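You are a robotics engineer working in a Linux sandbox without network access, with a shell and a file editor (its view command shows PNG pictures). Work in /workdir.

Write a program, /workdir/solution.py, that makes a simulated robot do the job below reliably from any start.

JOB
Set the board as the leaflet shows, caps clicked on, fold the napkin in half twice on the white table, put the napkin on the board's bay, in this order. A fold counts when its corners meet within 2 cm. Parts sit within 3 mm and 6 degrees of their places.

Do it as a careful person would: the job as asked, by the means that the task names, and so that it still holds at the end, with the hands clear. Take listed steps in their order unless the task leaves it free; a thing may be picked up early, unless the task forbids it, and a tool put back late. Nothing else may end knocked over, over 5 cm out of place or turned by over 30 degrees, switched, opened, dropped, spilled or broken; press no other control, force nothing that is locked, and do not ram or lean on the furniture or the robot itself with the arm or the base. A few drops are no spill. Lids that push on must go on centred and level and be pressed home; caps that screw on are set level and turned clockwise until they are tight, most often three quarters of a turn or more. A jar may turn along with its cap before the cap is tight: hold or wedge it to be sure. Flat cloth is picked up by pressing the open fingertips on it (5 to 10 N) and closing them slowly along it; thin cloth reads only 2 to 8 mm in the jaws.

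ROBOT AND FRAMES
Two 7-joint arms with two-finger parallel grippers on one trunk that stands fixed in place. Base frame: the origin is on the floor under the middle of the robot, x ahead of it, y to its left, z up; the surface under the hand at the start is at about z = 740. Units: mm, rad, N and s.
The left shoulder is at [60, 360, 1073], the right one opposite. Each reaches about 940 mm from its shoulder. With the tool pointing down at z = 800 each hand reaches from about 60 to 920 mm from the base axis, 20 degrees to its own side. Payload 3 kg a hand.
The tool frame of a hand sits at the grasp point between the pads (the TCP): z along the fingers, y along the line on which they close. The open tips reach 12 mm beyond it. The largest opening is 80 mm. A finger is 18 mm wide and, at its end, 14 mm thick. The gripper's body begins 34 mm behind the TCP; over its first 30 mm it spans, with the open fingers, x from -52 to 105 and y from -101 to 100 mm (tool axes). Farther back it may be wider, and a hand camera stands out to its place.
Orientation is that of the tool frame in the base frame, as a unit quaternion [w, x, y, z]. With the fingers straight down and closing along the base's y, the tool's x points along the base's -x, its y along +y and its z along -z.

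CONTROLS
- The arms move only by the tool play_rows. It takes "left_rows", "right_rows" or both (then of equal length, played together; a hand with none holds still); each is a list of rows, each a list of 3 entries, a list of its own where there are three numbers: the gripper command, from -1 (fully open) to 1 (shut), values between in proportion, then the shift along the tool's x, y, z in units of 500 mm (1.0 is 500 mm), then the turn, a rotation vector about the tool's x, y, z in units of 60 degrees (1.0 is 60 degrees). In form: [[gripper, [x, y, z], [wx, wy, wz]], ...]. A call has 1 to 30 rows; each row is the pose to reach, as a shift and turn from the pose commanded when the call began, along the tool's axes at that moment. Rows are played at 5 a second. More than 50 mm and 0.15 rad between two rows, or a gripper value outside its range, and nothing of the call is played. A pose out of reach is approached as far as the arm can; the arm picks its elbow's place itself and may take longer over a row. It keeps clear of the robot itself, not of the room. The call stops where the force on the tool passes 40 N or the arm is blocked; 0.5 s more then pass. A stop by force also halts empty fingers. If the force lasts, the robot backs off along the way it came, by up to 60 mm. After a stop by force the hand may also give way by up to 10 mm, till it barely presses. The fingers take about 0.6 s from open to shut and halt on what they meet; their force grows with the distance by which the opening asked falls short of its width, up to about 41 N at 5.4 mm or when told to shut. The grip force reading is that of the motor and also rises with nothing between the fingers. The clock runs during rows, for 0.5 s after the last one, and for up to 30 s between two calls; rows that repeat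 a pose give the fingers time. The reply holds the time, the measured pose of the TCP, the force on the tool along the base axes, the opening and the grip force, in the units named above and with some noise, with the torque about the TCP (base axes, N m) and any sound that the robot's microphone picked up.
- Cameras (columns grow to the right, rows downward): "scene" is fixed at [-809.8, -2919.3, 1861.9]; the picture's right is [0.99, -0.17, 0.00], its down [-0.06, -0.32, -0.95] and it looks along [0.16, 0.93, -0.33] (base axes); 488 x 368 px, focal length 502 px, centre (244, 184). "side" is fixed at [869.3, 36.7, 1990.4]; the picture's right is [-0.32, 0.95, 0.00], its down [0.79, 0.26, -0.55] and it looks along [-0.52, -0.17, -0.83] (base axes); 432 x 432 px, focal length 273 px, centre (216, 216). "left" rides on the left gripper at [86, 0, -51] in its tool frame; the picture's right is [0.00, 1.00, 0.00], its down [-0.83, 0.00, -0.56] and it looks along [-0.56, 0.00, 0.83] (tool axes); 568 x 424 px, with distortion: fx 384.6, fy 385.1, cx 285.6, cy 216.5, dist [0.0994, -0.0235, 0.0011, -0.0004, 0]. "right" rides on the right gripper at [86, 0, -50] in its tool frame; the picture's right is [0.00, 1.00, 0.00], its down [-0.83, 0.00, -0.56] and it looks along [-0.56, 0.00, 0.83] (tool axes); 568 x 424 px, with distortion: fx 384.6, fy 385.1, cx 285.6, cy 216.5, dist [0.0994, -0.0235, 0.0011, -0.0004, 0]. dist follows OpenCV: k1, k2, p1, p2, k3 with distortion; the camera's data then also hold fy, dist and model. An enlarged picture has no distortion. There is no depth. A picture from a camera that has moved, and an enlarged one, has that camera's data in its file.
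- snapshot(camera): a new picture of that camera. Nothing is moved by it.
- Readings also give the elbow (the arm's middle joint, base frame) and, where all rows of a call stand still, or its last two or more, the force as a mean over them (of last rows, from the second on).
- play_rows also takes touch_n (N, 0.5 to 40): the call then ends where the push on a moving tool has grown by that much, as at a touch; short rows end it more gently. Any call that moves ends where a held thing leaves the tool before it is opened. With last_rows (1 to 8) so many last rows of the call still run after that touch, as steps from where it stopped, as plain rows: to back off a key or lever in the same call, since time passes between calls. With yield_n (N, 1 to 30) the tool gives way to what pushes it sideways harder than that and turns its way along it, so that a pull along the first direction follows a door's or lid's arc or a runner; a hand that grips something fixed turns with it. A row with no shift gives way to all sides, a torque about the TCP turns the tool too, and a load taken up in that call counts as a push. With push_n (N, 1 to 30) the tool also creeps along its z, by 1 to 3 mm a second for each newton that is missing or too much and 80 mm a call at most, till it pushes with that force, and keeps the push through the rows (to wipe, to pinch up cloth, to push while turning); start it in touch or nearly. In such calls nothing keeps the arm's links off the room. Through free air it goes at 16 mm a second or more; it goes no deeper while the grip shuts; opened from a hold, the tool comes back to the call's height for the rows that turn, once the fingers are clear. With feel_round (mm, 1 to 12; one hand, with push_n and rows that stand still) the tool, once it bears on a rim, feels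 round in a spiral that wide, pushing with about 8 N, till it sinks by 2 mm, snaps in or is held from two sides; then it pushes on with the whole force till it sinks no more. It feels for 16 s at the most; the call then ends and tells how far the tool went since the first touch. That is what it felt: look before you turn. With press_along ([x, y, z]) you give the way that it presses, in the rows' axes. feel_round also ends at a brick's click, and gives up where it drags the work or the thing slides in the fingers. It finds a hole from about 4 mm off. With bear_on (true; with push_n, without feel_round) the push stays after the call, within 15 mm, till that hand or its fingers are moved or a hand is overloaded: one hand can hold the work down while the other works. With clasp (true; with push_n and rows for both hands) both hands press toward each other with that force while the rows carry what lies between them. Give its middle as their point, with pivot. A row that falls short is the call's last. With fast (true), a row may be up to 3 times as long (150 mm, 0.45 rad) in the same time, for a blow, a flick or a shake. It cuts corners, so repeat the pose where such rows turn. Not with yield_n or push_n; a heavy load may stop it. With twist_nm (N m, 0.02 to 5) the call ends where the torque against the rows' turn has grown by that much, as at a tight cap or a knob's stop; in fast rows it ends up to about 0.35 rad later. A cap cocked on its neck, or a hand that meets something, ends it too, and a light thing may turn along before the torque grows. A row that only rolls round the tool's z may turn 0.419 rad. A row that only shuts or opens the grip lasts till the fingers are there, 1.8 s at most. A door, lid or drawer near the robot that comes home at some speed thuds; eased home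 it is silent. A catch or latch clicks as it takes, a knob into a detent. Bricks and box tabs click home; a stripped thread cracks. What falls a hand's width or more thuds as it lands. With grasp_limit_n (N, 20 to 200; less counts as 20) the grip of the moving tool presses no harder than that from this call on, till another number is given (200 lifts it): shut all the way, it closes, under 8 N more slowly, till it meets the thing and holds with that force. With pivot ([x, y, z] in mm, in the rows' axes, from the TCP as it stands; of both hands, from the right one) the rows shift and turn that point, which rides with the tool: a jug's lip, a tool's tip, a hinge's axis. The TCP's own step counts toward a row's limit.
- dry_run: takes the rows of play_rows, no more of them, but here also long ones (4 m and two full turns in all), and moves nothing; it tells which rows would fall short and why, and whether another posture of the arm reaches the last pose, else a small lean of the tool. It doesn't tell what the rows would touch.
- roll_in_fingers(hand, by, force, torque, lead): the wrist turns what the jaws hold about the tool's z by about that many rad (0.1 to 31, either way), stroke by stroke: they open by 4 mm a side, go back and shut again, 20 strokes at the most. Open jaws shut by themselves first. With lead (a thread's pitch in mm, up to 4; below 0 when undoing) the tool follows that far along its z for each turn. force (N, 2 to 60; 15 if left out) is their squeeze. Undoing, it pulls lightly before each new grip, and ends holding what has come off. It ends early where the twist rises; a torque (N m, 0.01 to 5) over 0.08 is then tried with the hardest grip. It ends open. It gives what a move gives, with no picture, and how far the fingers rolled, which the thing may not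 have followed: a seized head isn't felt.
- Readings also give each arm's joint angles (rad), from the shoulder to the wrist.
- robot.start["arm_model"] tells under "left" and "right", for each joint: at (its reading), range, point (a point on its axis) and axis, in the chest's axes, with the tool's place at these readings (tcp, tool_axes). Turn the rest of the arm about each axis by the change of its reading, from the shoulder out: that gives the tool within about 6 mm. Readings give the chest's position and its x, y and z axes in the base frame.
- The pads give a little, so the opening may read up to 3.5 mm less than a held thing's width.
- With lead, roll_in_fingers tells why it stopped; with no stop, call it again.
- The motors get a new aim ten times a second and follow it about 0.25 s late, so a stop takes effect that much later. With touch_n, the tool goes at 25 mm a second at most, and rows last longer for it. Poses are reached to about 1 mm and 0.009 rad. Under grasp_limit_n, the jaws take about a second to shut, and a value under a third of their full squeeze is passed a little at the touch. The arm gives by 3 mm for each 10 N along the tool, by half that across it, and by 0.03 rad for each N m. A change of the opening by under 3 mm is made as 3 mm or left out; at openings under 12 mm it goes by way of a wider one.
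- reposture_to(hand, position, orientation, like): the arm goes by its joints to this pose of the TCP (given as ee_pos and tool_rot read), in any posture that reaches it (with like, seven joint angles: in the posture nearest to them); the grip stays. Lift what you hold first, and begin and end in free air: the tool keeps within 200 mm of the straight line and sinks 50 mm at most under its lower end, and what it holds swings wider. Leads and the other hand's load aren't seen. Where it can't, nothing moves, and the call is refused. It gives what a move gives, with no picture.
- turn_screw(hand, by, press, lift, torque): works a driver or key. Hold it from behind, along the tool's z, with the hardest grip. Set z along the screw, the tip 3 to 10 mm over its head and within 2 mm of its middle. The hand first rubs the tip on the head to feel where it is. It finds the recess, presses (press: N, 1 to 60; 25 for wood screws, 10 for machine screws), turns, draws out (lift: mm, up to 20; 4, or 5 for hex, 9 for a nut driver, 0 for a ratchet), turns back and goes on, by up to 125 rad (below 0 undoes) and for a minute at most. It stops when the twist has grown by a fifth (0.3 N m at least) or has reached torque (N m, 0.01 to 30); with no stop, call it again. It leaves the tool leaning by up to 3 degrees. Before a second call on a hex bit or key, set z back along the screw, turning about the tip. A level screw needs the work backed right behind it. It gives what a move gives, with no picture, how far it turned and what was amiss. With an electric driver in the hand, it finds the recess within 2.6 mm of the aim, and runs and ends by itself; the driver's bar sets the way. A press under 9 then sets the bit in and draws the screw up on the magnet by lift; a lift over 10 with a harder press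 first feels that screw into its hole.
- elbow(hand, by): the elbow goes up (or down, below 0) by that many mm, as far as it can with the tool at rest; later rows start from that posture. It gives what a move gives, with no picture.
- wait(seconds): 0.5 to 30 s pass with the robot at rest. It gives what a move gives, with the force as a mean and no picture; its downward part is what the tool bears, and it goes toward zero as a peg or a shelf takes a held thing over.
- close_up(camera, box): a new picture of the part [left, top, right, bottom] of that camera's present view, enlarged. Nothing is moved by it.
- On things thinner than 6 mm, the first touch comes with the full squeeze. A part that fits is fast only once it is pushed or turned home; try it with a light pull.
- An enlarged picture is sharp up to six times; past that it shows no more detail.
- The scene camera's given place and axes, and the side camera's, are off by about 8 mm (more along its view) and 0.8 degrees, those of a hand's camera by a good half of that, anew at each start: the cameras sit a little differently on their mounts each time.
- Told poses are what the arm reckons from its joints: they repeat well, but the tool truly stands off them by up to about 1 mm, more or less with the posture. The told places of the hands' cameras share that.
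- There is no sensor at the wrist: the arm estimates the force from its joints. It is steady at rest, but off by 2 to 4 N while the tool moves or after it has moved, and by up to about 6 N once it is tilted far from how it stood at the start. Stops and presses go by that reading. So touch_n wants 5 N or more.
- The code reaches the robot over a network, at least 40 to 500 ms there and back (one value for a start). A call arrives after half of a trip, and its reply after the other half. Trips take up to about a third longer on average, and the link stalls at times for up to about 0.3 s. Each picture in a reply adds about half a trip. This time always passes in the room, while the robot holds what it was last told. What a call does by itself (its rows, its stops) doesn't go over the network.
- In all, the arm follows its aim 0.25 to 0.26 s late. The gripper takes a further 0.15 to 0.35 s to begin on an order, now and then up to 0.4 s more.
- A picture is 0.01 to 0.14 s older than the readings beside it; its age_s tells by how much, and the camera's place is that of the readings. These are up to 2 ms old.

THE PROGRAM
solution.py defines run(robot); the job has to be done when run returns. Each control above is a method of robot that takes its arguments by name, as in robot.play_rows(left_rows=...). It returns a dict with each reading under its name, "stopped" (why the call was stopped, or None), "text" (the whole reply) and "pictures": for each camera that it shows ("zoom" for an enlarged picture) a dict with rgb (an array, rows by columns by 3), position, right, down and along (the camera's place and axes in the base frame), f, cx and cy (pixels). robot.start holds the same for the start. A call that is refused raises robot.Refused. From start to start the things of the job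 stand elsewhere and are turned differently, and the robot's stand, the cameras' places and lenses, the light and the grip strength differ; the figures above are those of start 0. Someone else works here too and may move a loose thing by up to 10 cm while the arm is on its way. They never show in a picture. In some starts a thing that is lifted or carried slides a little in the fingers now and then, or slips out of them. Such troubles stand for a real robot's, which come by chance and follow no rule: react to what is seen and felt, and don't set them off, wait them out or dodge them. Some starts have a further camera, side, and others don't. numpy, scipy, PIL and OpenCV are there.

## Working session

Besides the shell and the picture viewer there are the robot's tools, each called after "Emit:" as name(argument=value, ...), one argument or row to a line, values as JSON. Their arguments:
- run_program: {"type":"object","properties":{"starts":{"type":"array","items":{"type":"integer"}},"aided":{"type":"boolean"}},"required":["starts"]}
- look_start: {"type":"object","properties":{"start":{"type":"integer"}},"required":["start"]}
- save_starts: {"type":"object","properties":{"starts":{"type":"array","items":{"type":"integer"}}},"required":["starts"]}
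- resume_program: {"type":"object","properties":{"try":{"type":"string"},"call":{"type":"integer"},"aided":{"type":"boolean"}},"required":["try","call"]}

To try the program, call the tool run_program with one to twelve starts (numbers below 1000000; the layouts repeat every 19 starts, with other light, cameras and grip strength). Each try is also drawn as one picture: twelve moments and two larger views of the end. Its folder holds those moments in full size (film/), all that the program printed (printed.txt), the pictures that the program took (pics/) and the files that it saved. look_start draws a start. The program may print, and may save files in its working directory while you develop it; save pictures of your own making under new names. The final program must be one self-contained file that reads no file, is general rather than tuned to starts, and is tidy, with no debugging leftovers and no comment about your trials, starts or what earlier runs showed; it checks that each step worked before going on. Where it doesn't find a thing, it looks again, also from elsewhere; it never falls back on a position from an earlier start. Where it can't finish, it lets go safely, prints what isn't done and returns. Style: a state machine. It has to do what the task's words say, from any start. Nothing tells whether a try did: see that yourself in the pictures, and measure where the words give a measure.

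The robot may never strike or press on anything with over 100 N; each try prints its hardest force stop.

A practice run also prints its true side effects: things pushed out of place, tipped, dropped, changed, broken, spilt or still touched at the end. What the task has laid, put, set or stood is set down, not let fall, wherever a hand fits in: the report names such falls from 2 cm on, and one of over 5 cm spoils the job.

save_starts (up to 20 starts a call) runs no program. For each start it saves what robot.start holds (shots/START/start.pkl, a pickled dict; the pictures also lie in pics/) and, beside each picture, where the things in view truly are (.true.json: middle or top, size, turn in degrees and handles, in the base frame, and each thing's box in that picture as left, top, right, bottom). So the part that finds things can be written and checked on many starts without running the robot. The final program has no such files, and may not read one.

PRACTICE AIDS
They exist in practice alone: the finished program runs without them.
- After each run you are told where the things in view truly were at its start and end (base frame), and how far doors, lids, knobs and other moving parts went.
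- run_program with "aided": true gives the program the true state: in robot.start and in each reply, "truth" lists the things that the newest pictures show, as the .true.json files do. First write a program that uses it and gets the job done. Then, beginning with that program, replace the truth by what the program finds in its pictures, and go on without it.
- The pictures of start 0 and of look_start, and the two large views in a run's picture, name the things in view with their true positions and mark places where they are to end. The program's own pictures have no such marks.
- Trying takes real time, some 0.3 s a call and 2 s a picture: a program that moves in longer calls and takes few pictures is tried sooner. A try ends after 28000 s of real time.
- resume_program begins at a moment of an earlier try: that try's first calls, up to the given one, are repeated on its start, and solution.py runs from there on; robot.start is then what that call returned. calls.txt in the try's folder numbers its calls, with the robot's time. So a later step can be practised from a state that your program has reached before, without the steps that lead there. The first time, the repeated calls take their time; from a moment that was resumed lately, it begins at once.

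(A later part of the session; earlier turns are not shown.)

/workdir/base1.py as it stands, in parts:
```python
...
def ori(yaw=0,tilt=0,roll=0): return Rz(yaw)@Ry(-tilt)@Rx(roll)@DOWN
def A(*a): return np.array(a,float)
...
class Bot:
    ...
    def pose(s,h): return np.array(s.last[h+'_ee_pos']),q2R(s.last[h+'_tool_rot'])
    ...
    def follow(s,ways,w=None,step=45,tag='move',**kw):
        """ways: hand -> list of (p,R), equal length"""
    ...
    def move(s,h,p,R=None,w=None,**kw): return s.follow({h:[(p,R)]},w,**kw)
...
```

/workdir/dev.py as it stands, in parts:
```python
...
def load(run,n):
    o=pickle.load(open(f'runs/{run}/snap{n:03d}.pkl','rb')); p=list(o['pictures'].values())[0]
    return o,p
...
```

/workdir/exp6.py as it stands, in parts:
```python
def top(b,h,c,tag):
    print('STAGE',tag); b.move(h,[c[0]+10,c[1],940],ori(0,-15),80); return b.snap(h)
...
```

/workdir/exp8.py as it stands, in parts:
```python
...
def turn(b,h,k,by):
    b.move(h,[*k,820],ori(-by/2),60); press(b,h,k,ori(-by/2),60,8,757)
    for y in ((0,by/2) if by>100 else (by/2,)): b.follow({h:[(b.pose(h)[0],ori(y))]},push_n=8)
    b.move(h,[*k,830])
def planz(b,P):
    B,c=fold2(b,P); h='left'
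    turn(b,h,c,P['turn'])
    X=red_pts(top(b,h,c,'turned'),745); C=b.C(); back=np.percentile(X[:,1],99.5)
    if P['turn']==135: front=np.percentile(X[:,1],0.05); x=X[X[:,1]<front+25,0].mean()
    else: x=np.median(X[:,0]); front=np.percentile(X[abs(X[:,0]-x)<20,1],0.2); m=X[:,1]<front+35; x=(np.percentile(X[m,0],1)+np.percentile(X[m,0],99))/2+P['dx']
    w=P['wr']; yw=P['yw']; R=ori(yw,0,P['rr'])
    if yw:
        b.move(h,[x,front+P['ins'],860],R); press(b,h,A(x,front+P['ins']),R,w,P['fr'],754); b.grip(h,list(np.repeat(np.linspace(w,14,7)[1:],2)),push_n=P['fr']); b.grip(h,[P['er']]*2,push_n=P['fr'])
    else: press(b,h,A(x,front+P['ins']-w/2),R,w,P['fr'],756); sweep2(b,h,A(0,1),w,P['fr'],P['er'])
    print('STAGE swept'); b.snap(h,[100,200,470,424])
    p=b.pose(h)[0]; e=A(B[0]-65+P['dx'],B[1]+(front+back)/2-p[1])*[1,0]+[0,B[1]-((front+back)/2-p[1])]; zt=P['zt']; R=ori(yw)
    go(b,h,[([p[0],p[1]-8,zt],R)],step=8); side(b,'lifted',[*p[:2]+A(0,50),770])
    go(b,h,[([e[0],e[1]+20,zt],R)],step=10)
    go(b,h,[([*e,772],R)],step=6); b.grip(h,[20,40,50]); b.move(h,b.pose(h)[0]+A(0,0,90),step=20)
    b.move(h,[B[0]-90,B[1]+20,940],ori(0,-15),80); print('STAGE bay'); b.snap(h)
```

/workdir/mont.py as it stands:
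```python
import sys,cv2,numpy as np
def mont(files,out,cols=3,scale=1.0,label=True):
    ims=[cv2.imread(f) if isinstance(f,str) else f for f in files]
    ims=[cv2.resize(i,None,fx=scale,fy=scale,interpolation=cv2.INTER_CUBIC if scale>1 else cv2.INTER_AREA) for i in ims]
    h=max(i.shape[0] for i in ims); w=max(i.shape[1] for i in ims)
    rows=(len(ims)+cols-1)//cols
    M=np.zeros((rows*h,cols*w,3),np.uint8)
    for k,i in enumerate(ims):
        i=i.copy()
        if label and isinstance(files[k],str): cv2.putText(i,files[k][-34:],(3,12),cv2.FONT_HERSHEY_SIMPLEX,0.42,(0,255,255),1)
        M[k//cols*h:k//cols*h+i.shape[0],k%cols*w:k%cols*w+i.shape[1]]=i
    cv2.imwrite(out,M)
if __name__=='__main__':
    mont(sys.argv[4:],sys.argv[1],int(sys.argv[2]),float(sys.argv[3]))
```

Emit:
run_program(
  starts=[418,423,424,435,437,442,443,454,456,461,462,473],
  aided=true,
)

```text
start 418: the program ran to its end; ended at 110 s after 54 calls; force stops 0; side effects: none; picture: runs/027_start418/film.png
truly, at the start (base frame, mm): small martini glass middle [675.0, 222.0, 796.0], turned 63.0 degrees; copper cup middle [652.0, -3.0, 761.0], turned 176.0 degrees; olive dish middle [451.0, -311.0, 753.0], turned 174.0 degrees; vermouth atomiser middle [384.0, -330.0, 778.0], turned -99.0 degrees; small carafe middle [777.0, -339.0, 784.0], turned -33.0 degrees; carafe stopper middle [765.0, 179.0, 752.0], turned 30.0 degrees; atomiser cap middle [721.0, -190.0, 752.0], turned -12.0 degrees; napkin middle [478.0, 105.0, 740.0], its own corners [[345.0, 241.0, 741.0], [341.0, -19.0, 742.0], [604.0, -26.0, 741.0], [608.0, 234.0, 741.0]], 100% lying open; white table top [675.0, 410.0, 740.0], turned 90.0 degrees; board's bay top [450.0, -160.0, 753.0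], turned -90.0 degrees; plum bitters bottle middle [607.0, -495.0, 792.0], turned 12.0 degrees; lemon bitters bottle middle [525.0, -495.0, 792.0], turned 12.0 degrees; small holder middle [660.0, 104.0, 746.0], turned -90.0 degrees; orange bitters bottle middle [690.0, -495.0, 792.0], turned 0.0 degrees; martini board middle [515.0, -160.0, 751.0], turned -90.0 degrees; bitters caddy middle [615.0, -680.0, 764.0], turned -90.0 degrees
truly, at the end (base frame, mm): small martini glass middle [675.0, 222.0, 796.0], turned 63.0 degrees; copper cup middle [652.0, -3.0, 761.0], turned 176.0 degrees; olive dish middle [451.0, -311.0, 753.0], turned 174.0 degrees; vermouth atomiser middle [384.0, -330.0, 778.0], turned -99.0 degrees; small carafe middle [777.0, -339.0, 784.0], turned -33.0 degrees; napkin middle [452.0, -156.0, 758.0], its own corners [[449.0, -71.0, 760.0], [452.0, -68.0, 754.0], [452.0, -73.0, 755.0], [461.0, -76.0, 755.0]], 26% lying open; white table top [675.0, 410.0, 740.0], turned 90.0 degrees; board's bay top [450.0, -160.0, 753.0], turned -90.0 degrees; martini board middle [515.0, -160.0, 751.0], turned -90.0 degrees; green dasher middle [464.0, -570.0, 772.0], turned 90.0 degrees; red dust cap middle [412.0, -570.0, 757.0], turned 90.0 degrees; orange dasher middle [464.0, -520.0, 772.0], turned 90.0 degrees; blue dust cap middle [412.0, -520.0, 757.0], turned 90.0 degrees; purple dasher middle [464.0, -620.0, 772.0], turned 90.0 degrees; yellow dust cap middle [412.0, -620.0, 757.0], turned 90.0 degrees; lemon bitters bottle middle [525.0, -495.0, 792.0], turned 12.0 degrees

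start 423: the program ran to its end; ended at 106 s after 54 calls; force stops 0; side effects: none; picture: runs/027_start423/film.png
truly, at the start (base frame, mm): small martini glass middle [817.0, 171.0, 796.0], turned 115.0 degrees; copper cup middle [769.0, -1.0, 761.0], turned -139.0 degrees; olive dish middle [547.0, -333.0, 753.0], turned -118.0 degrees; vermouth atomiser middle [438.0, -355.0, 778.0], turned -178.0 degrees; small carafe middle [777.0, -99.0, 784.0], turned 155.0 degrees; carafe stopper middle [727.0, 289.0, 752.0], turned 71.0 degrees; atomiser cap middle [782.0, 162.0, 752.0], turned 30.0 degrees; napkin middle [517.0, 113.0, 740.0], its own corners [[362.0, 224.0, 741.0], [402.0, -32.0, 742.0], [662.0, 5.0, 741.0], [622.0, 262.0, 741.0]], 100% lying open; white table top [725.0, 410.0, 740.0], turned 90.0 degrees; board's bay top [500.0, -160.0, 753.0], turned -90.0 degrees; small holder middle [717.0, 124.0, 746.0], turned -83.0 degrees; martini board middle [565.0, -160.0, 751.0], turned -90.0 degrees; lemon bitters bottle middle [575.0, -495.0, 792.0], turned 12.0 degrees; green t-shirt middle [554.0, 601.0, 753.0], its own corners (two of the hem, then the upper outer ends) [[748.0, 376.0, 742.0], [749.0, 797.0, 741.0], [429.0, 855.0, 752.0], [444.0, 368.0, 776.0]], the middle of its top edge [417.0, 612.0, 743.0], 45% lying open; plum bitters bottle middle [657.0, -495.0, 792.0], turned 12.0 degrees; orange dasher middle [514.0, -520.0, 772.0], turned 90.0 degrees
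truly, at the end (base frame, mm): small martini glass middle [817.0, 171.0, 796.0], turned 115.0 degrees; copper cup middle [769.0, -1.0, 761.0], turned -139.0 degrees; olive dish middle [547.0, -333.0, 753.0], turned -118.0 degrees; vermouth atomiser middle [438.0, -355.0, 778.0], turned -178.0 degrees; small carafe middle [777.0, -99.0, 784.0], turned 155.0 degrees; carafe stopper middle [727.0, 289.0, 752.0], turned 71.0 degrees; napkin middle [494.0, -143.0, 757.0], its own corners [[509.0, -73.0, 761.0], [490.0, -46.0, 770.0], [498.0, -56.0, 768.0], [512.0, -72.0, 761.0]], 30% lying open; white table top [725.0, 410.0, 740.0], turned 90.0 degrees; board's bay top [500.0, -160.0, 753.0], turned -90.0 degrees; martini board middle [565.0, -160.0, 751.0], turned -90.0 degrees; red dust cap middle [462.0, -570.0, 757.0], turned 90.0 degrees; blue dust cap middle [462.0, -520.0, 757.0], turned 90.0 degrees; yellow dust cap middle [462.0, -620.0, 757.0], turned 90.0 degrees; green dasher middle [514.0, -570.0, 772.0], turned 90.0 degrees; orange dasher middle [514.0, -520.0, 772.0], turned 90.0 degrees; purple dasher middle [514.0, -620.0, 772.0], turned 90.0 degrees

start 424: the program ran to its end; ended at 108 s after 54 calls; force stops 1, the hardest at 44 N; side effects: none; picture: runs/027_start424/film.png
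truly, at the start (base frame, mm): small martini glass middle [814.0, 234.0, 796.0], turned 113.0 degrees; copper cup middle [731.0, -46.0, 761.0], turned 79.0 degrees; olive dish middle [473.0, -387.0, 753.0], turned 62.0 degrees; vermouth atomiser middle [561.0, -405.0, 778.0], turned 94.0 degrees; small carafe middle [714.0, -374.0, 784.0], turned -126.0 degrees; carafe stopper middle [737.0, 184.0, 752.0], turned 158.0 degrees; atomiser cap middle [798.0, 13.0, 752.0], turned -44.0 degrees; napkin middle [521.0, 96.0, 740.0], its own corners [[396.0, 239.0, 741.0], [377.0, -20.0, 742.0], [639.0, -42.0, 741.0], [658.0, 217.0, 741.0]], 100% lying open; white table top [725.0, 360.0, 740.0], turned 90.0 degrees; board's bay top [500.0, -210.0, 753.0], turned -90.0 degrees; martini board middle [565.0, -210.0, 751.0], turned -90.0 degrees; small holder middle [710.0, 54.0, 746.0], turned -90.0 degrees; lemon bitters bottle middle [575.0, -545.0, 792.0], turned 12.0 degrees; plum bitters bottle middle [657.0, -545.0, 792.0], turned 12.0 degrees; orange bitters bottle middle [740.0, -545.0, 792.0], turned 0.0 degrees; leaflet middle [946.0, -193.0, 873.0], turned -94.0 degrees
truly, at the end (base frame, mm): small martini glass middle [814.0, 234.0, 796.0], turned 113.0 degrees; copper cup middle [731.0, -46.0, 761.0], turned 79.0 degrees; olive dish middle [473.0, -387.0, 753.0], turned 62.0 degrees; vermouth atomiser middle [561.0, -405.0, 778.0], turned 94.0 degrees; small carafe middle [714.0, -374.0, 784.0], turned -126.0 degrees; napkin middle [505.0, 15.0, 745.0], its own corners [[502.0, 103.0, 748.0], [507.0, 95.0, 741.0], [503.0, 99.0, 741.0], [513.0, 102.0, 741.0]], 28% lying open; white table top [725.0, 360.0, 740.0], turned 90.0 degrees; board's bay top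 [487.0, -173.0, 753.0], turned -98.0 degrees; martini board middle [552.0, -183.0, 751.0], turned -98.0 degrees; blue dust cap middle [462.0, -570.0, 757.0], turned 90.0 degrees; red dust cap middle [462.0, -620.0, 757.0], turned 90.0 degrees; orange dasher middle [514.0, -570.0, 772.0], turned 90.0 degrees; green dasher middle [514.0, -620.0, 772.0], turned 90.0 degrees; yellow dust cap middle [462.0, -670.0, 757.0], turned 90.0 degrees; lemon bitters bottle middle [575.0, -545.0, 792.0], turned 12.0 degrees; purple dasher middle [514.0, -670.0, 772.0], turned 90.0 degrees

start 435: the program ran to its end; ended at 111 s after 55 calls; force stops 2, the hardest at 40 N; side effects: none; picture: runs/027_start435/film.png
truly, at the start (base frame, mm): small martini glass middle [758.0, 90.0, 796.0], turned 47.0 degrees; copper cup middle [646.0, 294.0, 761.0], turned 114.0 degrees; olive dish middle [359.0, -368.0, 753.0], turned 112.0 degrees; vermouth atomiser middle [708.0, -418.0, 778.0], turned 26.0 degrees; small carafe middle [433.0, -362.0, 784.0], turned 0.0 degrees; carafe stopper middle [641.0, 171.0, 752.0], turned 93.0 degrees; atomiser cap middle [642.0, 218.0, 752.0], turned 118.0 degrees; napkin middle [461.0, 66.0, 740.0], its own corners [[313.0, 186.0, 741.0], [340.0, -73.0, 742.0], [601.0, -49.0, 741.0], [575.0, 209.0, 741.0]], 100% lying open; white table top [675.0, 360.0, 740.0], turned 90.0 degrees; board's bay top [450.0, -210.0, 753.0], turned -90.0 degrees; martini board middle [515.0, -210.0, 751.0], turned -90.0 degrees; lemon bitters bottle middle [525.0, -545.0, 792.0], turned 12.0 degrees; plum bitters bottle middle [607.0, -545.0, 792.0], turned 12.0 degrees; small holder middle [660.0, 54.0, 746.0], turned -90.0 degrees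; orange bitters bottle middle [690.0, -545.0, 792.0], turned 0.0 degrees; leaflet middle [904.0, -194.0, 873.0], turned -91.0 degrees
truly, at the end (base frame, mm): small martini glass middle [758.0, 90.0, 796.0], turned 47.0 degrees; copper cup middle [646.0, 294.0, 761.0], turned 114.0 degrees; olive dish middle [359.0, -368.0, 753.0], turned 112.0 degrees; vermouth atomiser middle [708.0, -418.0, 778.0], turned 26.0 degrees; small carafe middle [433.0, -362.0, 784.0], turned 0.0 degrees; napkin middle [454.0, -209.0, 762.0], its own corners [[468.0, -125.0, 762.0], [460.0, -123.0, 754.0], [462.0, -126.0, 755.0], [481.0, -127.0, 754.0]], 26% lying open; board's bay top [450.0, -210.0, 753.0], turned -90.0 degrees; martini board middle [515.0, -210.0, 751.0], turned -90.0 degrees; orange dasher middle [464.0, -570.0, 772.0], turned 90.0 degrees; blue dust cap middle [412.0, -570.0, 757.0], turned 90.0 degrees; lemon bitters bottle middle [525.0, -545.0, 792.0], turned 12.0 degrees; green dasher middle [464.0, -620.0, 772.0], turned 90.0 degrees; red dust cap middle [412.0, -620.0, 757.0], turned 90.0 degrees; purple dasher middle [464.0, -670.0, 772.0], turned 90.0 degrees; yellow dust cap middle [412.0, -670.0, 757.0], turned 90.0 degrees; dasher holder middle [438.0, -695.0, 747.0], turned -90.0 degrees

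start 437: the program ran to its end; ended at 117 s after 55 calls; force stops 0; side effects: none; picture: runs/027_start437/film.png
truly, at the start (base frame, mm): small martini glass middle [675.0, 222.0, 796.0], turned 63.0 degrees; copper cup middle [652.0, -3.0, 761.0], turned 176.0 degrees; olive dish middle [451.0, -311.0, 753.0], turned 174.0 degrees; vermouth atomiser middle [384.0, -330.0, 778.0], turned -99.0 degrees; small carafe middle [777.0, -339.0, 784.0], turned -33.0 degrees; atomiser cap middle [721.0, -190.0, 752.0], turned -12.0 degrees; napkin middle [478.0, 105.0, 740.0], its own corners [[345.0, 241.0, 741.0], [341.0, -19.0, 742.0], [604.0, -26.0, 741.0], [608.0, 234.0, 741.0]], 100% lying open; white table top [675.0, 410.0, 740.0], turned 90.0 degrees; board's bay top [450.0, -160.0, 753.0], turned -90.0 degrees; green t-shirt middle [504.0, 601.0, 753.0], its own corners (two of the hem, then the upper outer ends) [[698.0, 376.0, 742.0], [699.0, 796.0, 741.0], [379.0, 855.0, 752.0], [394.0, 368.0, 776.0]], the middle of its top edge [367.0, 612.0, 743.0], 45% lying open; martini board middle [515.0, -160.0, 751.0], turned -90.0 degrees; lemon bitters bottle middle [525.0, -495.0, 792.0], turned 12.0 degrees; plum bitters bottle middle [607.0, -495.0, 792.0], turned 12.0 degrees; orange bitters bottle middle [690.0, -495.0, 792.0], turned 0.0 degrees
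truly, at the end (base frame, mm): small martini glass middle [675.0, 222.0, 796.0], turned 63.0 degrees; copper cup middle [652.0, -3.0, 761.0], turned 176.0 degrees; olive dish middle [451.0, -311.0, 753.0], turned 174.0 degrees; vermouth atomiser middle [384.0, -330.0, 778.0], turned -99.0 degrees; small carafe middle [777.0, -339.0, 784.0], turned -33.0 degrees; napkin middle [452.0, -157.0, 768.0], its own corners [[443.0, -80.0, 754.0], [465.0, -76.0, 754.0], [455.0, -73.0, 754.0], [462.0, -80.0, 755.0]], 19% lying open; white table top [675.0, 410.0, 740.0], turned 90.0 degrees; board's bay top [450.0, -160.0, 753.0], turned -90.0 degrees; martini board middle [515.0, -160.0, 751.0], turned -90.0 degrees; green dasher middle [464.0, -570.0, 772.0], turned 90.0 degrees; orange dasher middle [464.0, -520.0, 772.0], turned 90.0 degrees; red dust cap middle [412.0, -570.0, 757.0], turned 90.0 degrees; blue dust cap middle [412.0, -520.0, 757.0], turned 90.0 degrees; purple dasher middle [464.0, -620.0, 772.0], turned 90.0 degrees; yellow dust cap middle [412.0, -620.0, 757.0], turned 90.0 degrees; lemon bitters bottle middle [525.0, -495.0, 792.0], turned 12.0 degrees

start 442: the program ran to its end; ended at 114 s after 55 calls; force stops 0; side effects: none; picture: runs/027_start442/film.png
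truly, at the start (base frame, mm): small martini glass middle [817.0, 171.0, 796.0], turned 115.0 degrees; copper cup middle [769.0, -1.0, 761.0], turned -139.0 degrees; olive dish middle [547.0, -333.0, 753.0], turned -118.0 degrees; vermouth atomiser middle [438.0, -355.0, 778.0], turned -178.0 degrees; small carafe middle [777.0, -99.0, 784.0], turned 155.0 degrees; carafe stopper middle [727.0, 289.0, 752.0], turned 71.0 degrees; atomiser cap middle [782.0, 162.0, 752.0], turned 30.0 degrees; napkin middle [517.0, 113.0, 740.0], its own corners [[362.0, 224.0, 741.0], [402.0, -32.0, 742.0], [662.0, 5.0, 741.0], [622.0, 262.0, 741.0]], 100% lying open; white table top [725.0, 410.0, 740.0], turned 90.0 degrees; board's bay top [500.0, -160.0, 753.0], turned -90.0 degrees; martini board middle [565.0, -160.0, 751.0], turned -90.0 degrees; small holder middle [717.0, 124.0, 746.0], turned -83.0 degrees; lemon bitters bottle middle [575.0, -495.0, 792.0], turned 12.0 degrees; green t-shirt middle [554.0, 601.0, 753.0], its own corners (two of the hem, then the upper outer ends) [[748.0, 376.0, 742.0], [749.0, 797.0, 741.0], [429.0, 855.0, 752.0], [444.0, 368.0, 776.0]], the middle of its top edge [417.0, 612.0, 743.0], 45% lying open; plum bitters bottle middle [657.0, -495.0, 792.0], turned 12.0 degrees
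truly, at the end (base frame, mm): small martini glass middle [817.0, 171.0, 796.0], turned 115.0 degrees; copper cup middle [769.0, -1.0, 761.0], turned -139.0 degrees; olive dish middle [547.0, -333.0, 753.0], turned -118.0 degrees; vermouth atomiser middle [438.0, -355.0, 778.0], turned -178.0 degrees; small carafe middle [777.0, -99.0, 784.0], turned 155.0 degrees; carafe stopper middle [727.0, 289.0, 752.0], turned 71.0 degrees; napkin middle [501.0, -155.0, 765.0], its own corners [[500.0, -72.0, 770.0], [524.0, -80.0, 754.0], [496.0, -66.0, 754.0], [512.0, -76.0, 754.0]], 21% lying open; white table top [725.0, 410.0, 740.0], turned 90.0 degrees; board's bay top [500.0, -160.0, 753.0], turned -90.0 degrees; martini board middle [565.0, -160.0, 751.0], turned -90.0 degrees; red dust cap middle [462.0, -570.0, 757.0], turned 90.0 degrees; blue dust cap middle [462.0, -520.0, 757.0], turned 90.0 degrees; yellow dust cap middle [462.0, -620.0, 757.0], turned 90.0 degrees; green dasher middle [514.0, -570.0, 772.0], turned 90.0 degrees; orange dasher middle [514.0, -520.0, 772.0], turned 90.0 degrees; purple dasher middle [514.0, -620.0, 772.0], turned 90.0 degrees

start 443: the program ran to its end; ended at 119 s after 53 calls; force stops 0; side effects: none; picture: runs/027_start443/film.png
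truly, at the start (base frame, mm): small martini glass middle [814.0, 233.0, 796.0], turned 113.0 degrees; copper cup middle [731.0, -47.0, 761.0], turned 79.0 degrees; olive dish middle [473.0, -387.0, 753.0], turned 62.0 degrees; vermouth atomiser middle [561.0, -405.0, 778.0], turned 94.0 degrees; small carafe middle [713.0, -374.0, 784.0], turned -126.0 degrees; carafe stopper middle [737.0, 184.0, 752.0], turned 158.0 degrees; atomiser cap middle [798.0, 13.0, 752.0], turned -44.0 degrees; napkin middle [521.0, 95.0, 740.0], its own corners [[396.0, 239.0, 741.0], [377.0, -20.0, 742.0], [639.0, -42.0, 741.0], [658.0, 217.0, 741.0]], 100% lying open; white table top [725.0, 360.0, 740.0], turned 90.0 degrees; board's bay top [500.0, -210.0, 753.0], turned -90.0 degrees; lemon bitters bottle middle [575.0, -545.0, 792.0], turned 12.0 degrees; small holder middle [710.0, 54.0, 746.0], turned -90.0 degrees; martini board middle [565.0, -210.0, 751.0], turned -90.0 degrees; orange dasher middle [514.0, -570.0, 772.0], turned 90.0 degrees; plum bitters bottle middle [657.0, -545.0, 792.0], turned 12.0 degrees; blue dust cap middle [462.0, -570.0, 757.0], turned 90.0 degrees
truly, at the end (base frame, mm): small martini glass middle [814.0, 233.0, 796.0], turned 113.0 degrees; copper cup middle [731.0, -47.0, 761.0], turned 79.0 degrees; olive dish middle [473.0, -387.0, 753.0], turned 62.0 degrees; vermouth atomiser middle [561.0, -405.0, 778.0], turned 94.0 degrees; small carafe middle [713.0, -374.0, 784.0], turned -126.0 degrees; carafe stopper middle [737.0, 184.0, 752.0], turned 158.0 degrees; napkin middle [496.0, -209.0, 757.0], its own corners [[558.0, -153.0, 757.0], [549.0, -140.0, 754.0], [547.0, -142.0, 755.0], [560.0, -148.0, 754.0]], 27% lying open; white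 table top [725.0, 360.0, 740.0], turned 90.0 degrees; board's bay top [500.0, -210.0, 753.0], turned -90.0 degrees; martini board middle [565.0, -210.0, 751.0], turned -90.0 degrees; blue dust cap middle [462.0, -570.0, 757.0], turned 90.0 degrees; red dust cap middle [462.0, -620.0, 757.0], turned 90.0 degrees; orange dasher middle [514.0, -570.0, 772.0], turned 90.0 degrees; green dasher middle [514.0, -620.0, 772.0], turned 90.0 degrees; lemon bitters bottle middle [575.0, -545.0, 792.0], turned 12.0 degrees; yellow dust cap middle [462.0, -670.0, 757.0], turned 90.0 degrees

start 454: the program ran to its end; ended at 99 s after 53 calls; force stops 0; side effects: none; picture: runs/027_start454/film.png
truly, at the start (base frame, mm): small martini glass middle [758.0, 89.0, 796.0], turned 47.0 degrees; copper cup middle [646.0, 294.0, 761.0], turned 114.0 degrees; olive dish middle [359.0, -368.0, 753.0], turned 112.0 degrees; vermouth atomiser middle [708.0, -419.0, 778.0], turned 26.0 degrees; small carafe middle [433.0, -362.0, 784.0], turned 0.0 degrees; carafe stopper middle [641.0, 171.0, 752.0], turned 93.0 degrees; atomiser cap middle [642.0, 218.0, 752.0], turned 118.0 degrees; napkin middle [462.0, 66.0, 740.0], its own corners [[313.0, 185.0, 741.0], [340.0, -73.0, 742.0], [601.0, -50.0, 741.0], [575.0, 209.0, 741.0]], 100% lying open; white table top [675.0, 360.0, 740.0], turned 90.0 degrees; board's bay top [450.0, -210.0, 753.0], turned -90.0 degrees; lemon bitters bottle middle [525.0, -545.0, 792.0], turned 12.0 degrees; small holder middle [660.0, 54.0, 746.0], turned -90.0 degrees; plum bitters bottle middle [607.0, -545.0, 792.0], turned 12.0 degrees; martini board middle [515.0, -210.0, 751.0], turned -90.0 degrees; orange dasher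 middle [464.0, -570.0, 772.0], turned 90.0 degrees; orange bitters bottle middle [690.0, -545.0, 792.0], turned 0.0 degrees
truly, at the end (base frame, mm): small martini glass middle [758.0, 89.0, 796.0], turned 47.0 degrees; copper cup middle [646.0, 294.0, 761.0], turned 114.0 degrees; olive dish middle [359.0, -368.0, 753.0], turned 112.0 degrees; vermouth atomiser middle [708.0, -419.0, 778.0], turned 26.0 degrees; small carafe middle [433.0, -363.0, 784.0], turned 0.0 degrees; carafe stopper middle [641.0, 171.0, 752.0], turned 93.0 degrees; atomiser cap middle [642.0, 218.0, 752.0], turned 118.0 degrees; napkin middle [445.0, -214.0, 758.0], its own corners [[505.0, -160.0, 763.0], [502.0, -148.0, 754.0], [503.0, -149.0, 754.0], [506.0, -156.0, 755.0]], 25% lying open; white table top [675.0, 360.0, 740.0], turned 90.0 degrees; board's bay top [450.0, -210.0, 753.0], turned -90.0 degrees; martini board middle [515.0, -210.0, 751.0], turned -90.0 degrees; orange dasher middle [464.0, -570.0, 772.0], turned 90.0 degrees; blue dust cap middle [412.0, -570.0, 757.0], turned 90.0 degrees; lemon bitters bottle middle [525.0, -545.0, 792.0], turned 12.0 degrees; green dasher middle [464.0, -620.0, 772.0], turned 90.0 degrees; red dust cap middle [412.0, -620.0, 757.0], turned 90.0 degrees

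start 456: the program ran to its end; ended at 122 s after 53 calls; force stops 0; side effects: none; picture: runs/027_start456/film.png
truly, at the start (base frame, mm): small martini glass middle [675.0, 221.0, 796.0], turned 63.0 degrees; copper cup middle [652.0, -4.0, 761.0], turned 176.0 degrees; olive dish middle [451.0, -311.0, 753.0], turned 173.0 degrees; vermouth atomiser middle [384.0, -331.0, 778.0], turned -99.0 degrees; small carafe middle [777.0, -339.0, 784.0], turned -33.0 degrees; carafe stopper middle [765.0, 179.0, 752.0], turned 30.0 degrees; atomiser cap middle [721.0, -190.0, 752.0], turned -12.0 degrees; napkin middle [478.0, 105.0, 740.0], its own corners [[345.0, 241.0, 741.0], [341.0, -19.0, 742.0], [604.0, -26.0, 741.0], [608.0, 234.0, 741.0]], 100% lying open; white table top [675.0, 410.0, 740.0], turned 90.0 degrees; board's bay top [450.0, -160.0, 753.0], turned -90.0 degrees; lemon bitters bottle middle [525.0, -495.0, 792.0], turned 12.0 degrees; plum bitters bottle middle [607.0, -495.0, 792.0], turned 12.0 degrees; small holder middle [660.0, 104.0, 746.0], turned -90.0 degrees; orange dasher middle [464.0, -520.0, 772.0], turned 90.0 degrees; orange bitters bottle middle [690.0, -495.0, 792.0], turned 0.0 degrees; martini board middle [515.0, -160.0, 751.0], turned -90.0 degrees
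truly, at the end (base frame, mm): small martini glass middle [675.0, 221.0, 796.0], turned 63.0 degrees; copper cup middle [652.0, -4.0, 761.0], turned 176.0 degrees; olive dish middle [451.0, -311.0, 753.0], turned 173.0 degrees; vermouth atomiser middle [384.0, -331.0, 778.0], turned -99.0 degrees; small carafe middle [777.0, -339.0, 784.0], turned -33.0 degrees; napkin middle [427.0, -133.0, 761.0], its own corners [[485.0, -79.0, 758.0], [445.0, -49.0, 769.0], [458.0, -53.0, 770.0], [475.0, -70.0, 758.0]], 26% lying open; white table top [675.0, 410.0, 740.0], turned 90.0 degrees; board's bay top [450.0, -160.0, 753.0], turned -90.0 degrees; martini board middle [515.0, -160.0, 751.0], turned -90.0 degrees; green dasher middle [464.0, -570.0, 772.0], turned 90.0 degrees; orange dasher middle [464.0, -520.0, 772.0], turned 90.0 degrees; red dust cap middle [412.0, -570.0, 757.0], turned 90.0 degrees; blue dust cap middle [412.0, -520.0, 757.0], turned 90.0 degrees; purple dasher middle [464.0, -620.0, 772.0], turned 90.0 degrees; yellow dust cap middle [412.0, -620.0, 757.0], turned 90.0 degrees; lemon bitters bottle middle [525.0, -495.0, 792.0], turned 12.0 degrees

start 461: the program ran to its end; ended at 130 s after 54 calls; force stops 0; side effects: none; picture: runs/027_start461/film.png
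truly, at the start (base frame, mm): small martini glass middle [817.0, 171.0, 796.0], turned 115.0 degrees; copper cup middle [769.0, -1.0, 761.0], turned -139.0 degrees; olive dish middle [547.0, -333.0, 753.0], turned -118.0 degrees; vermouth atomiser middle [438.0, -355.0, 778.0], turned -178.0 degrees; small carafe middle [777.0, -99.0, 784.0], turned 155.0 degrees; carafe stopper middle [727.0, 289.0, 752.0], turned 71.0 degrees; atomiser cap middle [782.0, 162.0, 752.0], turned 30.0 degrees; napkin middle [517.0, 113.0, 740.0], its own corners [[362.0, 224.0, 741.0], [402.0, -32.0, 742.0], [662.0, 5.0, 741.0], [622.0, 262.0, 741.0]], 100% lying open; white table top [725.0, 410.0, 740.0], turned 90.0 degrees; board's bay top [500.0, -160.0, 753.0], turned -90.0 degrees; lemon bitters bottle middle [575.0, -495.0, 792.0], turned 12.0 degrees; plum bitters bottle middle [657.0, -495.0, 792.0], turned 12.0 degrees; martini board middle [565.0, -160.0, 751.0], turned -90.0 degrees; orange dasher middle [514.0, -520.0, 772.0], turned 90.0 degrees; orange bitters bottle middle [740.0, -495.0, 792.0], turned 0.0 degrees; purple dasher middle [514.0, -620.0, 772.0], turned 90.0 degrees
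truly, at the end (base frame, mm): small martini glass middle [817.0, 171.0, 796.0], turned 115.0 degrees; copper cup middle [769.0, -1.0, 761.0], turned -139.0 degrees; olive dish middle [547.0, -333.0, 753.0], turned -118.0 degrees; vermouth atomiser middle [438.0, -355.0, 778.0], turned -178.0 degrees; small carafe middle [777.0, -99.0, 784.0], turned 155.0 degrees; carafe stopper middle [727.0, 289.0, 752.0], turned 71.0 degrees; napkin middle [500.0, -152.0, 757.0], its own corners [[438.0, -98.0, 764.0], [441.0, -89.0, 754.0], [442.0, -90.0, 755.0], [449.0, -81.0, 755.0]], 25% lying open; white table top [725.0, 410.0, 740.0], turned 90.0 degrees; board's bay top [500.0, -160.0, 753.0], turned -90.0 degrees; martini board middle [565.0, -160.0, 751.0], turned -90.0 degrees; red dust cap middle [462.0, -570.0, 757.0], turned 90.0 degrees; blue dust cap middle [462.0, -520.0, 757.0], turned 90.0 degrees; yellow dust cap middle [462.0, -620.0, 757.0], turned 90.0 degrees; green dasher middle [514.0, -570.0, 772.0], turned 90.0 degrees; orange dasher middle [514.0, -520.0, 772.0], turned 90.0 degrees; purple dasher middle [514.0, -620.0, 772.0], turned 90.0 degrees

start 462: the program ran to its end; ended at 111 s after 54 calls; force stops 0; side effects: none; picture: runs/027_start462/film.png
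truly, at the start (base frame, mm): small martini glass middle [814.0, 233.0, 796.0], turned 113.0 degrees; copper cup middle [731.0, -47.0, 761.0], turned 79.0 degrees; olive dish middle [473.0, -387.0, 753.0], turned 62.0 degrees; vermouth atomiser middle [561.0, -405.0, 778.0], turned 94.0 degrees; small carafe middle [713.0, -374.0, 784.0], turned -126.0 degrees; carafe stopper middle [737.0, 184.0, 752.0], turned 158.0 degrees; atomiser cap middle [798.0, 13.0, 752.0], turned -44.0 degrees; napkin middle [521.0, 95.0, 740.0], its own corners [[396.0, 239.0, 741.0], [377.0, -20.0, 742.0], [639.0, -42.0, 741.0], [658.0, 217.0, 741.0]], 100% lying open; white table top [725.0, 360.0, 740.0], turned 90.0 degrees; board's bay top [500.0, -210.0, 753.0], turned -90.0 degrees; martini board middle [565.0, -210.0, 751.0], turned -90.0 degrees; lemon bitters bottle middle [575.0, -545.0, 792.0], turned 12.0 degrees; small holder middle [710.0, 54.0, 746.0], turned -90.0 degrees; plum bitters bottle middle [657.0, -545.0, 792.0], turned 12.0 degrees; orange bitters bottle middle [740.0, -545.0, 792.0], turned 0.0 degrees
truly, at the end (base frame, mm): small martini glass middle [814.0, 233.0, 796.0], turned 113.0 degrees; copper cup middle [731.0, -47.0, 761.0], turned 79.0 degrees; olive dish middle [473.0, -387.0, 753.0], turned 62.0 degrees; vermouth atomiser middle [561.0, -405.0, 778.0], turned 94.0 degrees; small carafe middle [713.0, -374.0, 784.0], turned -126.0 degrees; napkin middle [505.0, -210.0, 759.0], its own corners [[441.0, -153.0, 761.0], [441.0, -149.0, 754.0], [438.0, -156.0, 755.0], [450.0, -152.0, 755.0]], 26% lying open; white table top [725.0, 360.0, 740.0], turned 90.0 degrees; board's bay top [500.0, -210.0, 753.0], turned -90.0 degrees; martini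 board middle [565.0, -210.0, 751.0], turned -90.0 degrees; blue dust cap middle [462.0, -570.0, 757.0], turned 90.0 degrees; red dust cap middle [462.0, -620.0, 757.0], turned 90.0 degrees; orange dasher middle [514.0, -570.0, 772.0], turned 90.0 degrees; green dasher middle [514.0, -620.0, 772.0], turned 90.0 degrees; lemon bitters bottle middle [575.0, -545.0, 792.0], turned 12.0 degrees; yellow dust cap middle [462.0, -670.0, 757.0], turned 90.0 degrees; purple dasher middle [514.0, -670.0, 772.0], turned 90.0 degrees

start 473: the program ran to its end; ended at 111 s after 55 calls; force stops 0; side effects: none; picture: runs/027_start473/film.png
truly, at the start (base frame, mm): small martini glass middle [758.0, 90.0, 796.0], turned 47.0 degrees; copper cup middle [646.0, 294.0, 761.0], turned 114.0 degrees; olive dish middle [359.0, -368.0, 753.0], turned 112.0 degrees; vermouth atomiser middle [708.0, -418.0, 778.0], turned 26.0 degrees; small carafe middle [433.0, -362.0, 784.0], turned 0.0 degrees; carafe stopper middle [641.0, 171.0, 752.0], turned 93.0 degrees; atomiser cap middle [642.0, 218.0, 752.0], turned 118.0 degrees; napkin middle [461.0, 66.0, 740.0], its own corners [[313.0, 186.0, 741.0], [340.0, -73.0, 742.0], [601.0, -49.0, 741.0], [575.0, 209.0, 741.0]], 100% lying open; white table top [675.0, 360.0, 740.0], turned 90.0 degrees; board's bay top [450.0, -210.0, 753.0], turned -90.0 degrees; small holder middle [660.0, 54.0, 746.0], turned -90.0 degrees; martini board middle [515.0, -210.0, 751.0], turned -90.0 degrees; lemon bitters bottle middle [525.0, -545.0, 792.0], turned 12.0 degrees; plum bitters bottle middle [607.0, -545.0, 792.0], turned 12.0 degrees; orange bitters bottle middle [690.0, -545.0, 792.0], turned 0.0 degrees
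truly, at the end (base frame, mm): small martini glass middle [758.0, 90.0, 796.0], turned 47.0 degrees; copper cup middle [646.0, 294.0, 761.0], turned 114.0 degrees; olive dish middle [359.0, -368.0, 753.0], turned 112.0 degrees; vermouth atomiser middle [708.0, -418.0, 778.0], turned 26.0 degrees; small carafe middle [433.0, -362.0, 784.0], turned 0.0 degrees; napkin middle [454.0, -200.0, 759.0], its own corners [[374.0, -168.0, 756.0], [412.0, -128.0, 754.0], [412.0, -124.0, 755.0], [416.0, -119.0, 755.0]], 28% lying open; white table top [675.0, 360.0, 740.0], turned 90.0 degrees; board's bay top [450.0, -210.0, 753.0], turned -90.0 degrees; martini board middle [515.0, -210.0, 751.0], turned -90.0 degrees; orange dasher middle [464.0, -570.0, 772.0], turned 90.0 degrees; blue dust cap middle [412.0, -570.0, 757.0], turned 90.0 degrees; lemon bitters bottle middle [525.0, -545.0, 792.0], turned 12.0 degrees; green dasher middle [464.0, -620.0, 772.0], turned 90.0 degrees; red dust cap middle [412.0, -620.0, 757.0], turned 90.0 degrees; purple dasher middle [464.0, -670.0, 772.0], turned 90.0 degrees; yellow dust cap middle [412.0, -670.0, 757.0], turned 90.0 degrees
```

```bash
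cd /workdir; python cl.py 027 0.5 | grep -v "^  !!.*left the tool" | grep -v "fold1\|front\|drag\|turned\|held\|lifted" | cut -c1-150; python - <<'E'
import glob,pickle,cv2,numpy as np
from mont import mont
ims=[]
for k in (3,4,5,6):
  for d in sorted(glob.glob('runs/027_*')):
    f=d+'/snap%03d.pkl'%k
    p=list(pickle.load(open(f,'rb'))['pictures'].values())[0]
    im=cv2.resize((255*(p['rgb'][...,::-1]/255.)**0.7).astype(np.uint8),(488,368))[20:320,90:400].copy()
    cv2.putText(im,d[-3:]+'/%d'%k,(4,24),0,0.9,(0,255,255),2); ims.append(im)
mont(ims,'v/a.png',12,0.5)
E
```

```text
== runs/027_start418
{}
  fold2       [[503,-4,744],[507,1,741],[513,0,742],[505,-8,741]] 766.0 0.27 spread 11 | 79.6/0.0
  swept       [[455,144,744],[456,139,741],[453,143,742],[464,144,742]] 768.0 0.24 spread 11 | 3.6/9.1
  bay         [[449,-71,760],[452,-68,754],[452,-73,755],[461,-76,755]] 785.0 0.26 spread 14 | 79.6/0.0
== runs/027_start423
{'wr': 70, 'ins': 56}
  fold2       [[553,3,744],[561,0,741],[567,0,742],[556,-1,742]] 772.0 0.27 spread 14 | 79.8/0.1
  swept       [[516,137,744],[514,140,741],[511,144,742],[520,137,742]] 779.0 0.23 spread 11 | 4.8/6.6
  bay         [[509,-73,761],[490,-46,770],[498,-56,768],[512,-72,761]] 771.0 0.3 spread 35 | 79.5/0.0
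== runs/027_start424
{'wr': 46, 'ins': 32}
  fold2       [[565,-51,745],[560,-48,741],[565,-47,741],[560,-57,741]] 766.0 0.27 spread 11 | 79.6/0.1
  !! move t=86.8 r=230 stopped in row 4 (left hand): the force on the tool passed its limit at 44 N (the readings are from after the stop); the comman
  swept       [[502,103,748],[507,95,741],[503,99,741],[513,102,741]] 761.0 0.28 spread 13 | 0.0/26.0
  bay         [[502,103,748],[507,95,741],[503,99,741],[513,102,741]] 763.0 0.28 spread 13 | 80.1/0.0
== runs/027_start435
{'wr': 80, 'ins': 26, 'fr': 7, 'yw': 90}
  fold2       [[514,-48,748],[511,-45,741],[514,-45,742],[510,-54,741]] 761.0 0.27 spread 10 | 79.9/0.1
  !! grip[69, 69, 58, 58, 47, 47, 36, 36, 25, 25, 14, 14] t=94.3 r=274 stopped in row 5 (left hand): the force on the tool passed its limit at 40 N (t
  !! grip[0, 0] t=95.4 r=282 stopped in row 1 (left hand): the force on the tool passed its limit at 40 N (the readings are from after the stop); the 
  swept       [[456,93,750],[462,89,741],[460,91,742],[471,94,741]] 773.0 0.23 spread 18 | 4.6/1.5
        > left hand out of reach, approached as far as the arm can: row 5 (row 5: joint 7 at its end (1 is at the shoulder); short by 6.0 mm and 0.0 r
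  bay         [[468,-125,762],[460,-123,754],[462,-126,755],[481,-127,754]] 787.0 0.26 spread 21 | 79.4/0.2
== runs/027_start437
{'wr': 80, 'ins': 36, 'fr': 7, 'yw': 90}
  fold2       [[506,1,744],[510,1,741],[515,1,742],[509,-4,742]] 773.0 0.27 spread 9 | 80.0/0.1
  swept       [[463,141,743],[462,142,741],[462,143,742],[469,139,742]] 775.0 0.2 spread 8 | 6.4/5.6
  bay         [[443,-80,754],[465,-76,754],[455,-73,754],[462,-80,755]] 798.0 0.19 spread 22 | 79.5/0.1
== runs/027_start442
{'wr': 80, 'ins': 44, 'yw': 90}
  fold2       [[553,2,744],[562,3,741],[566,1,742],[558,-2,742]] 765.0 0.28 spread 13 | 79.9/0.0
  swept       [[495,139,765],[508,144,741],[506,148,742],[510,139,743]] 779.0 0.2 spread 28 | 3.9/34.6
  bay         [[500,-72,770],[524,-80,754],[496,-66,754],[512,-76,754]] 795.0 0.21 spread 31 | 79.7/0.1
== runs/027_start443
{'turn': 90, 'wr': 42, 'ins': 34, 'fr': 18, 'rr': 2}
  fold2       [[557,-52,748],[561,-46,741],[563,-46,742],[557,-58,741]] 762.0 0.27 spread 13 | 80.0/0.0
  swept       [[566,72,748],[560,77,741],[560,80,742],[572,75,741]] 762.0 0.24 spread 13 | 4.3/8.8
  bay         [[558,-153,757],[549,-140,754],[547,-142,755],[560,-148,754]] 775.0 0.27 spread 16 | 80.0/0.0
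== runs/027_start454
{'turn': 90, 'wr': 36, 'ins': 28, 'fr': 18, 'rr': 4}
  fold2       [[505,-47,744],[510,-48,741],[515,-49,742],[508,-51,742]] 778.0 0.28 spread 10 | 80.0/0.1
  swept       [[516,56,748],[514,63,741],[516,67,742],[518,60,742]] 778.0 0.25 spread 13 | 10.4/26.9
  bay         [[505,-160,763],[502,-148,754],[503,-149,754],[506,-156,755]] 790.0 0.25 spread 15 | 79.8/0.1
== runs/027_start456
{'turn': 90, 'wr': 42, 'ins': 34, 'fr': 18, 'rr': 2, 'dx': -35}
  fold2       [[506,6,745],[511,3,741],[516,3,742],[504,0,742]] 767.0 0.28 spread 12 | 80.0/0.0
  swept       [[501,121,750],[507,124,741],[507,129,742],[508,117,742]] 766.0 0.25 spread 13 | 4.4/9.8
  bay         [[485,-79,758],[445,-49,769],[458,-53,770],[475,-70,758]] 780.0 0.26 spread 51 | 80.0/0.1
== runs/027_start461
{'turn': 180, 'wr': 54, 'ins': 40, 'fr': 26}
  fold2       [[562,1,749],[564,8,741],[565,7,742],[559,-5,741]] 761.0 0.26 spread 14 | 80.0/0.0
  swept       [[445,119,753],[447,120,741],[445,121,742],[451,133,741]] 766.0 0.23 spread 19 | 2.6/36.4
  bay         [[438,-98,764],[441,-89,754],[442,-90,755],[449,-81,755]] 778.0 0.25 spread 22 | 80.0/0.1
== runs/027_start462
{'turn': 180, 'wr': 54, 'ins': 40, 'fr': 14, 'dx': 40}
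  fold2       [[561,-53,745],[560,-47,741],[565,-46,741],[556,-57,741]] 766.0 0.27 spread 14 | 79.4/0.1
  swept       [[441,75,745],[445,66,741],[440,65,741],[447,77,741]] 762.0 0.23 spread 14 | 12.4/41.9
  bay         [[441,-153,761],[441,-149,754],[438,-156,755],[450,-152,755]] 782.0 0.26 spread 13 | 80.0/0.1
== runs/027_start473
{'turn': 180, 'wr': 50, 'ins': 12, 'fr': 10, 'yw': 90}
  fold2       [[510,-51,744],[511,-46,741],[515,-46,742],[510,-57,741]] 762.0 0.27 spread 12 | 79.4/0.0
  swept       [[384,43,754],[404,69,741],[401,71,742],[404,76,747]] 771.0 0.23 spread 39 | 1.8/28.9
  bay         [[374,-168,756],[412,-128,754],[412,-124,755],[416,-119,755]] 784.0 0.28 spread 65 | 79.8/0.1
```

View /workdir/v/a.png

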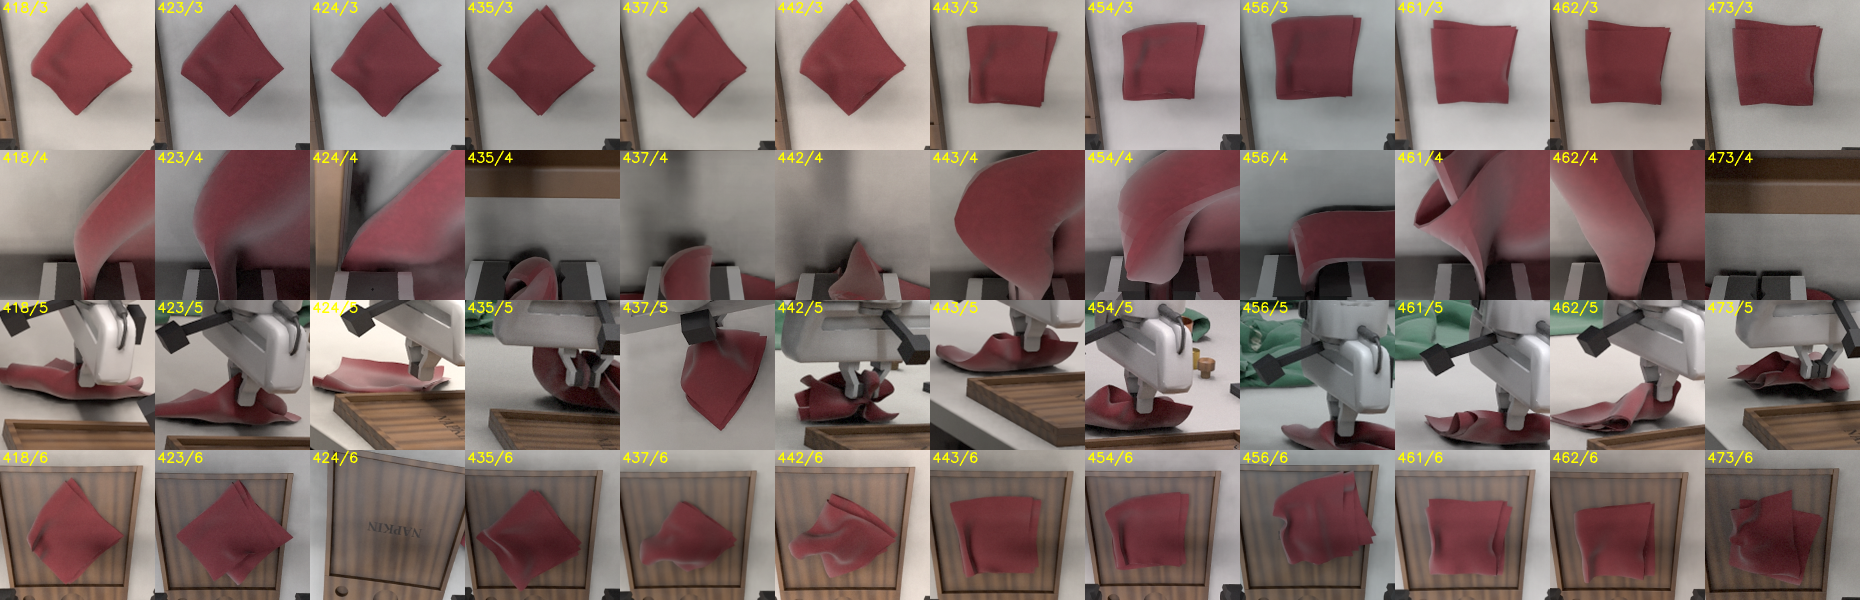

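```bash
cd /workdir
python - <<'E'
s=open('exp8.py').read()
s=s.replace("""    for y in ((0,by/2) if by>100 else (by/2,)): b.follow({h:[(b.pose(h)[0],ori(y))]},push_n=8)
    b.move(h,[*k,830])""","""    for y in ((0,by/2) if by>100 else (by/2,)): b.follow({h:[(b.pose(h)[0]+A(0,12,0),ori(y))]},push_n=8)
    b.move(h,b.pose(h)[0]+A(0,0,70))""").replace("top(b,h,c,'turned')","top(b,h,c+A(0,20),'turned')")
open('exp8.py','w').write(s)
E
cat > par.py <<'E'
Z=dict(fn=planz,w=53,f=8,roll=1.2,across=62,end=4,over=1,arc=0.9,ze=766,iron=1,turn=180,wr=54,ins=40,fr=14,rr=0,er=0,zt=794,dx=40,yw=0)
S={**Z,'turn':90,'wr':38,'ins':29,'rr':4,'fr':18,'dx':0}
PARAMS={475:Z,480:Z,481:{**Z,'dx':50},492:{**Z,'dx':30},494:{**Z,'ins':33,'wr':47},499:{**Z,'ins':47,'wr':61},500:{**Z,'dx':48,'ins':33,'wr':47},511:{**Z,'fr':24},513:{**Z,'dx':48,'ins':46,'wr':60,'rr':2},518:S,519:{**S,'dx':15},530:{**S,'ins':33,'wr':42}}
E
cat base1.py exp_cloth.py exp5.py exp6.py exp7.py exp8.py par.py > solution.py
```

```text
(no output)
```

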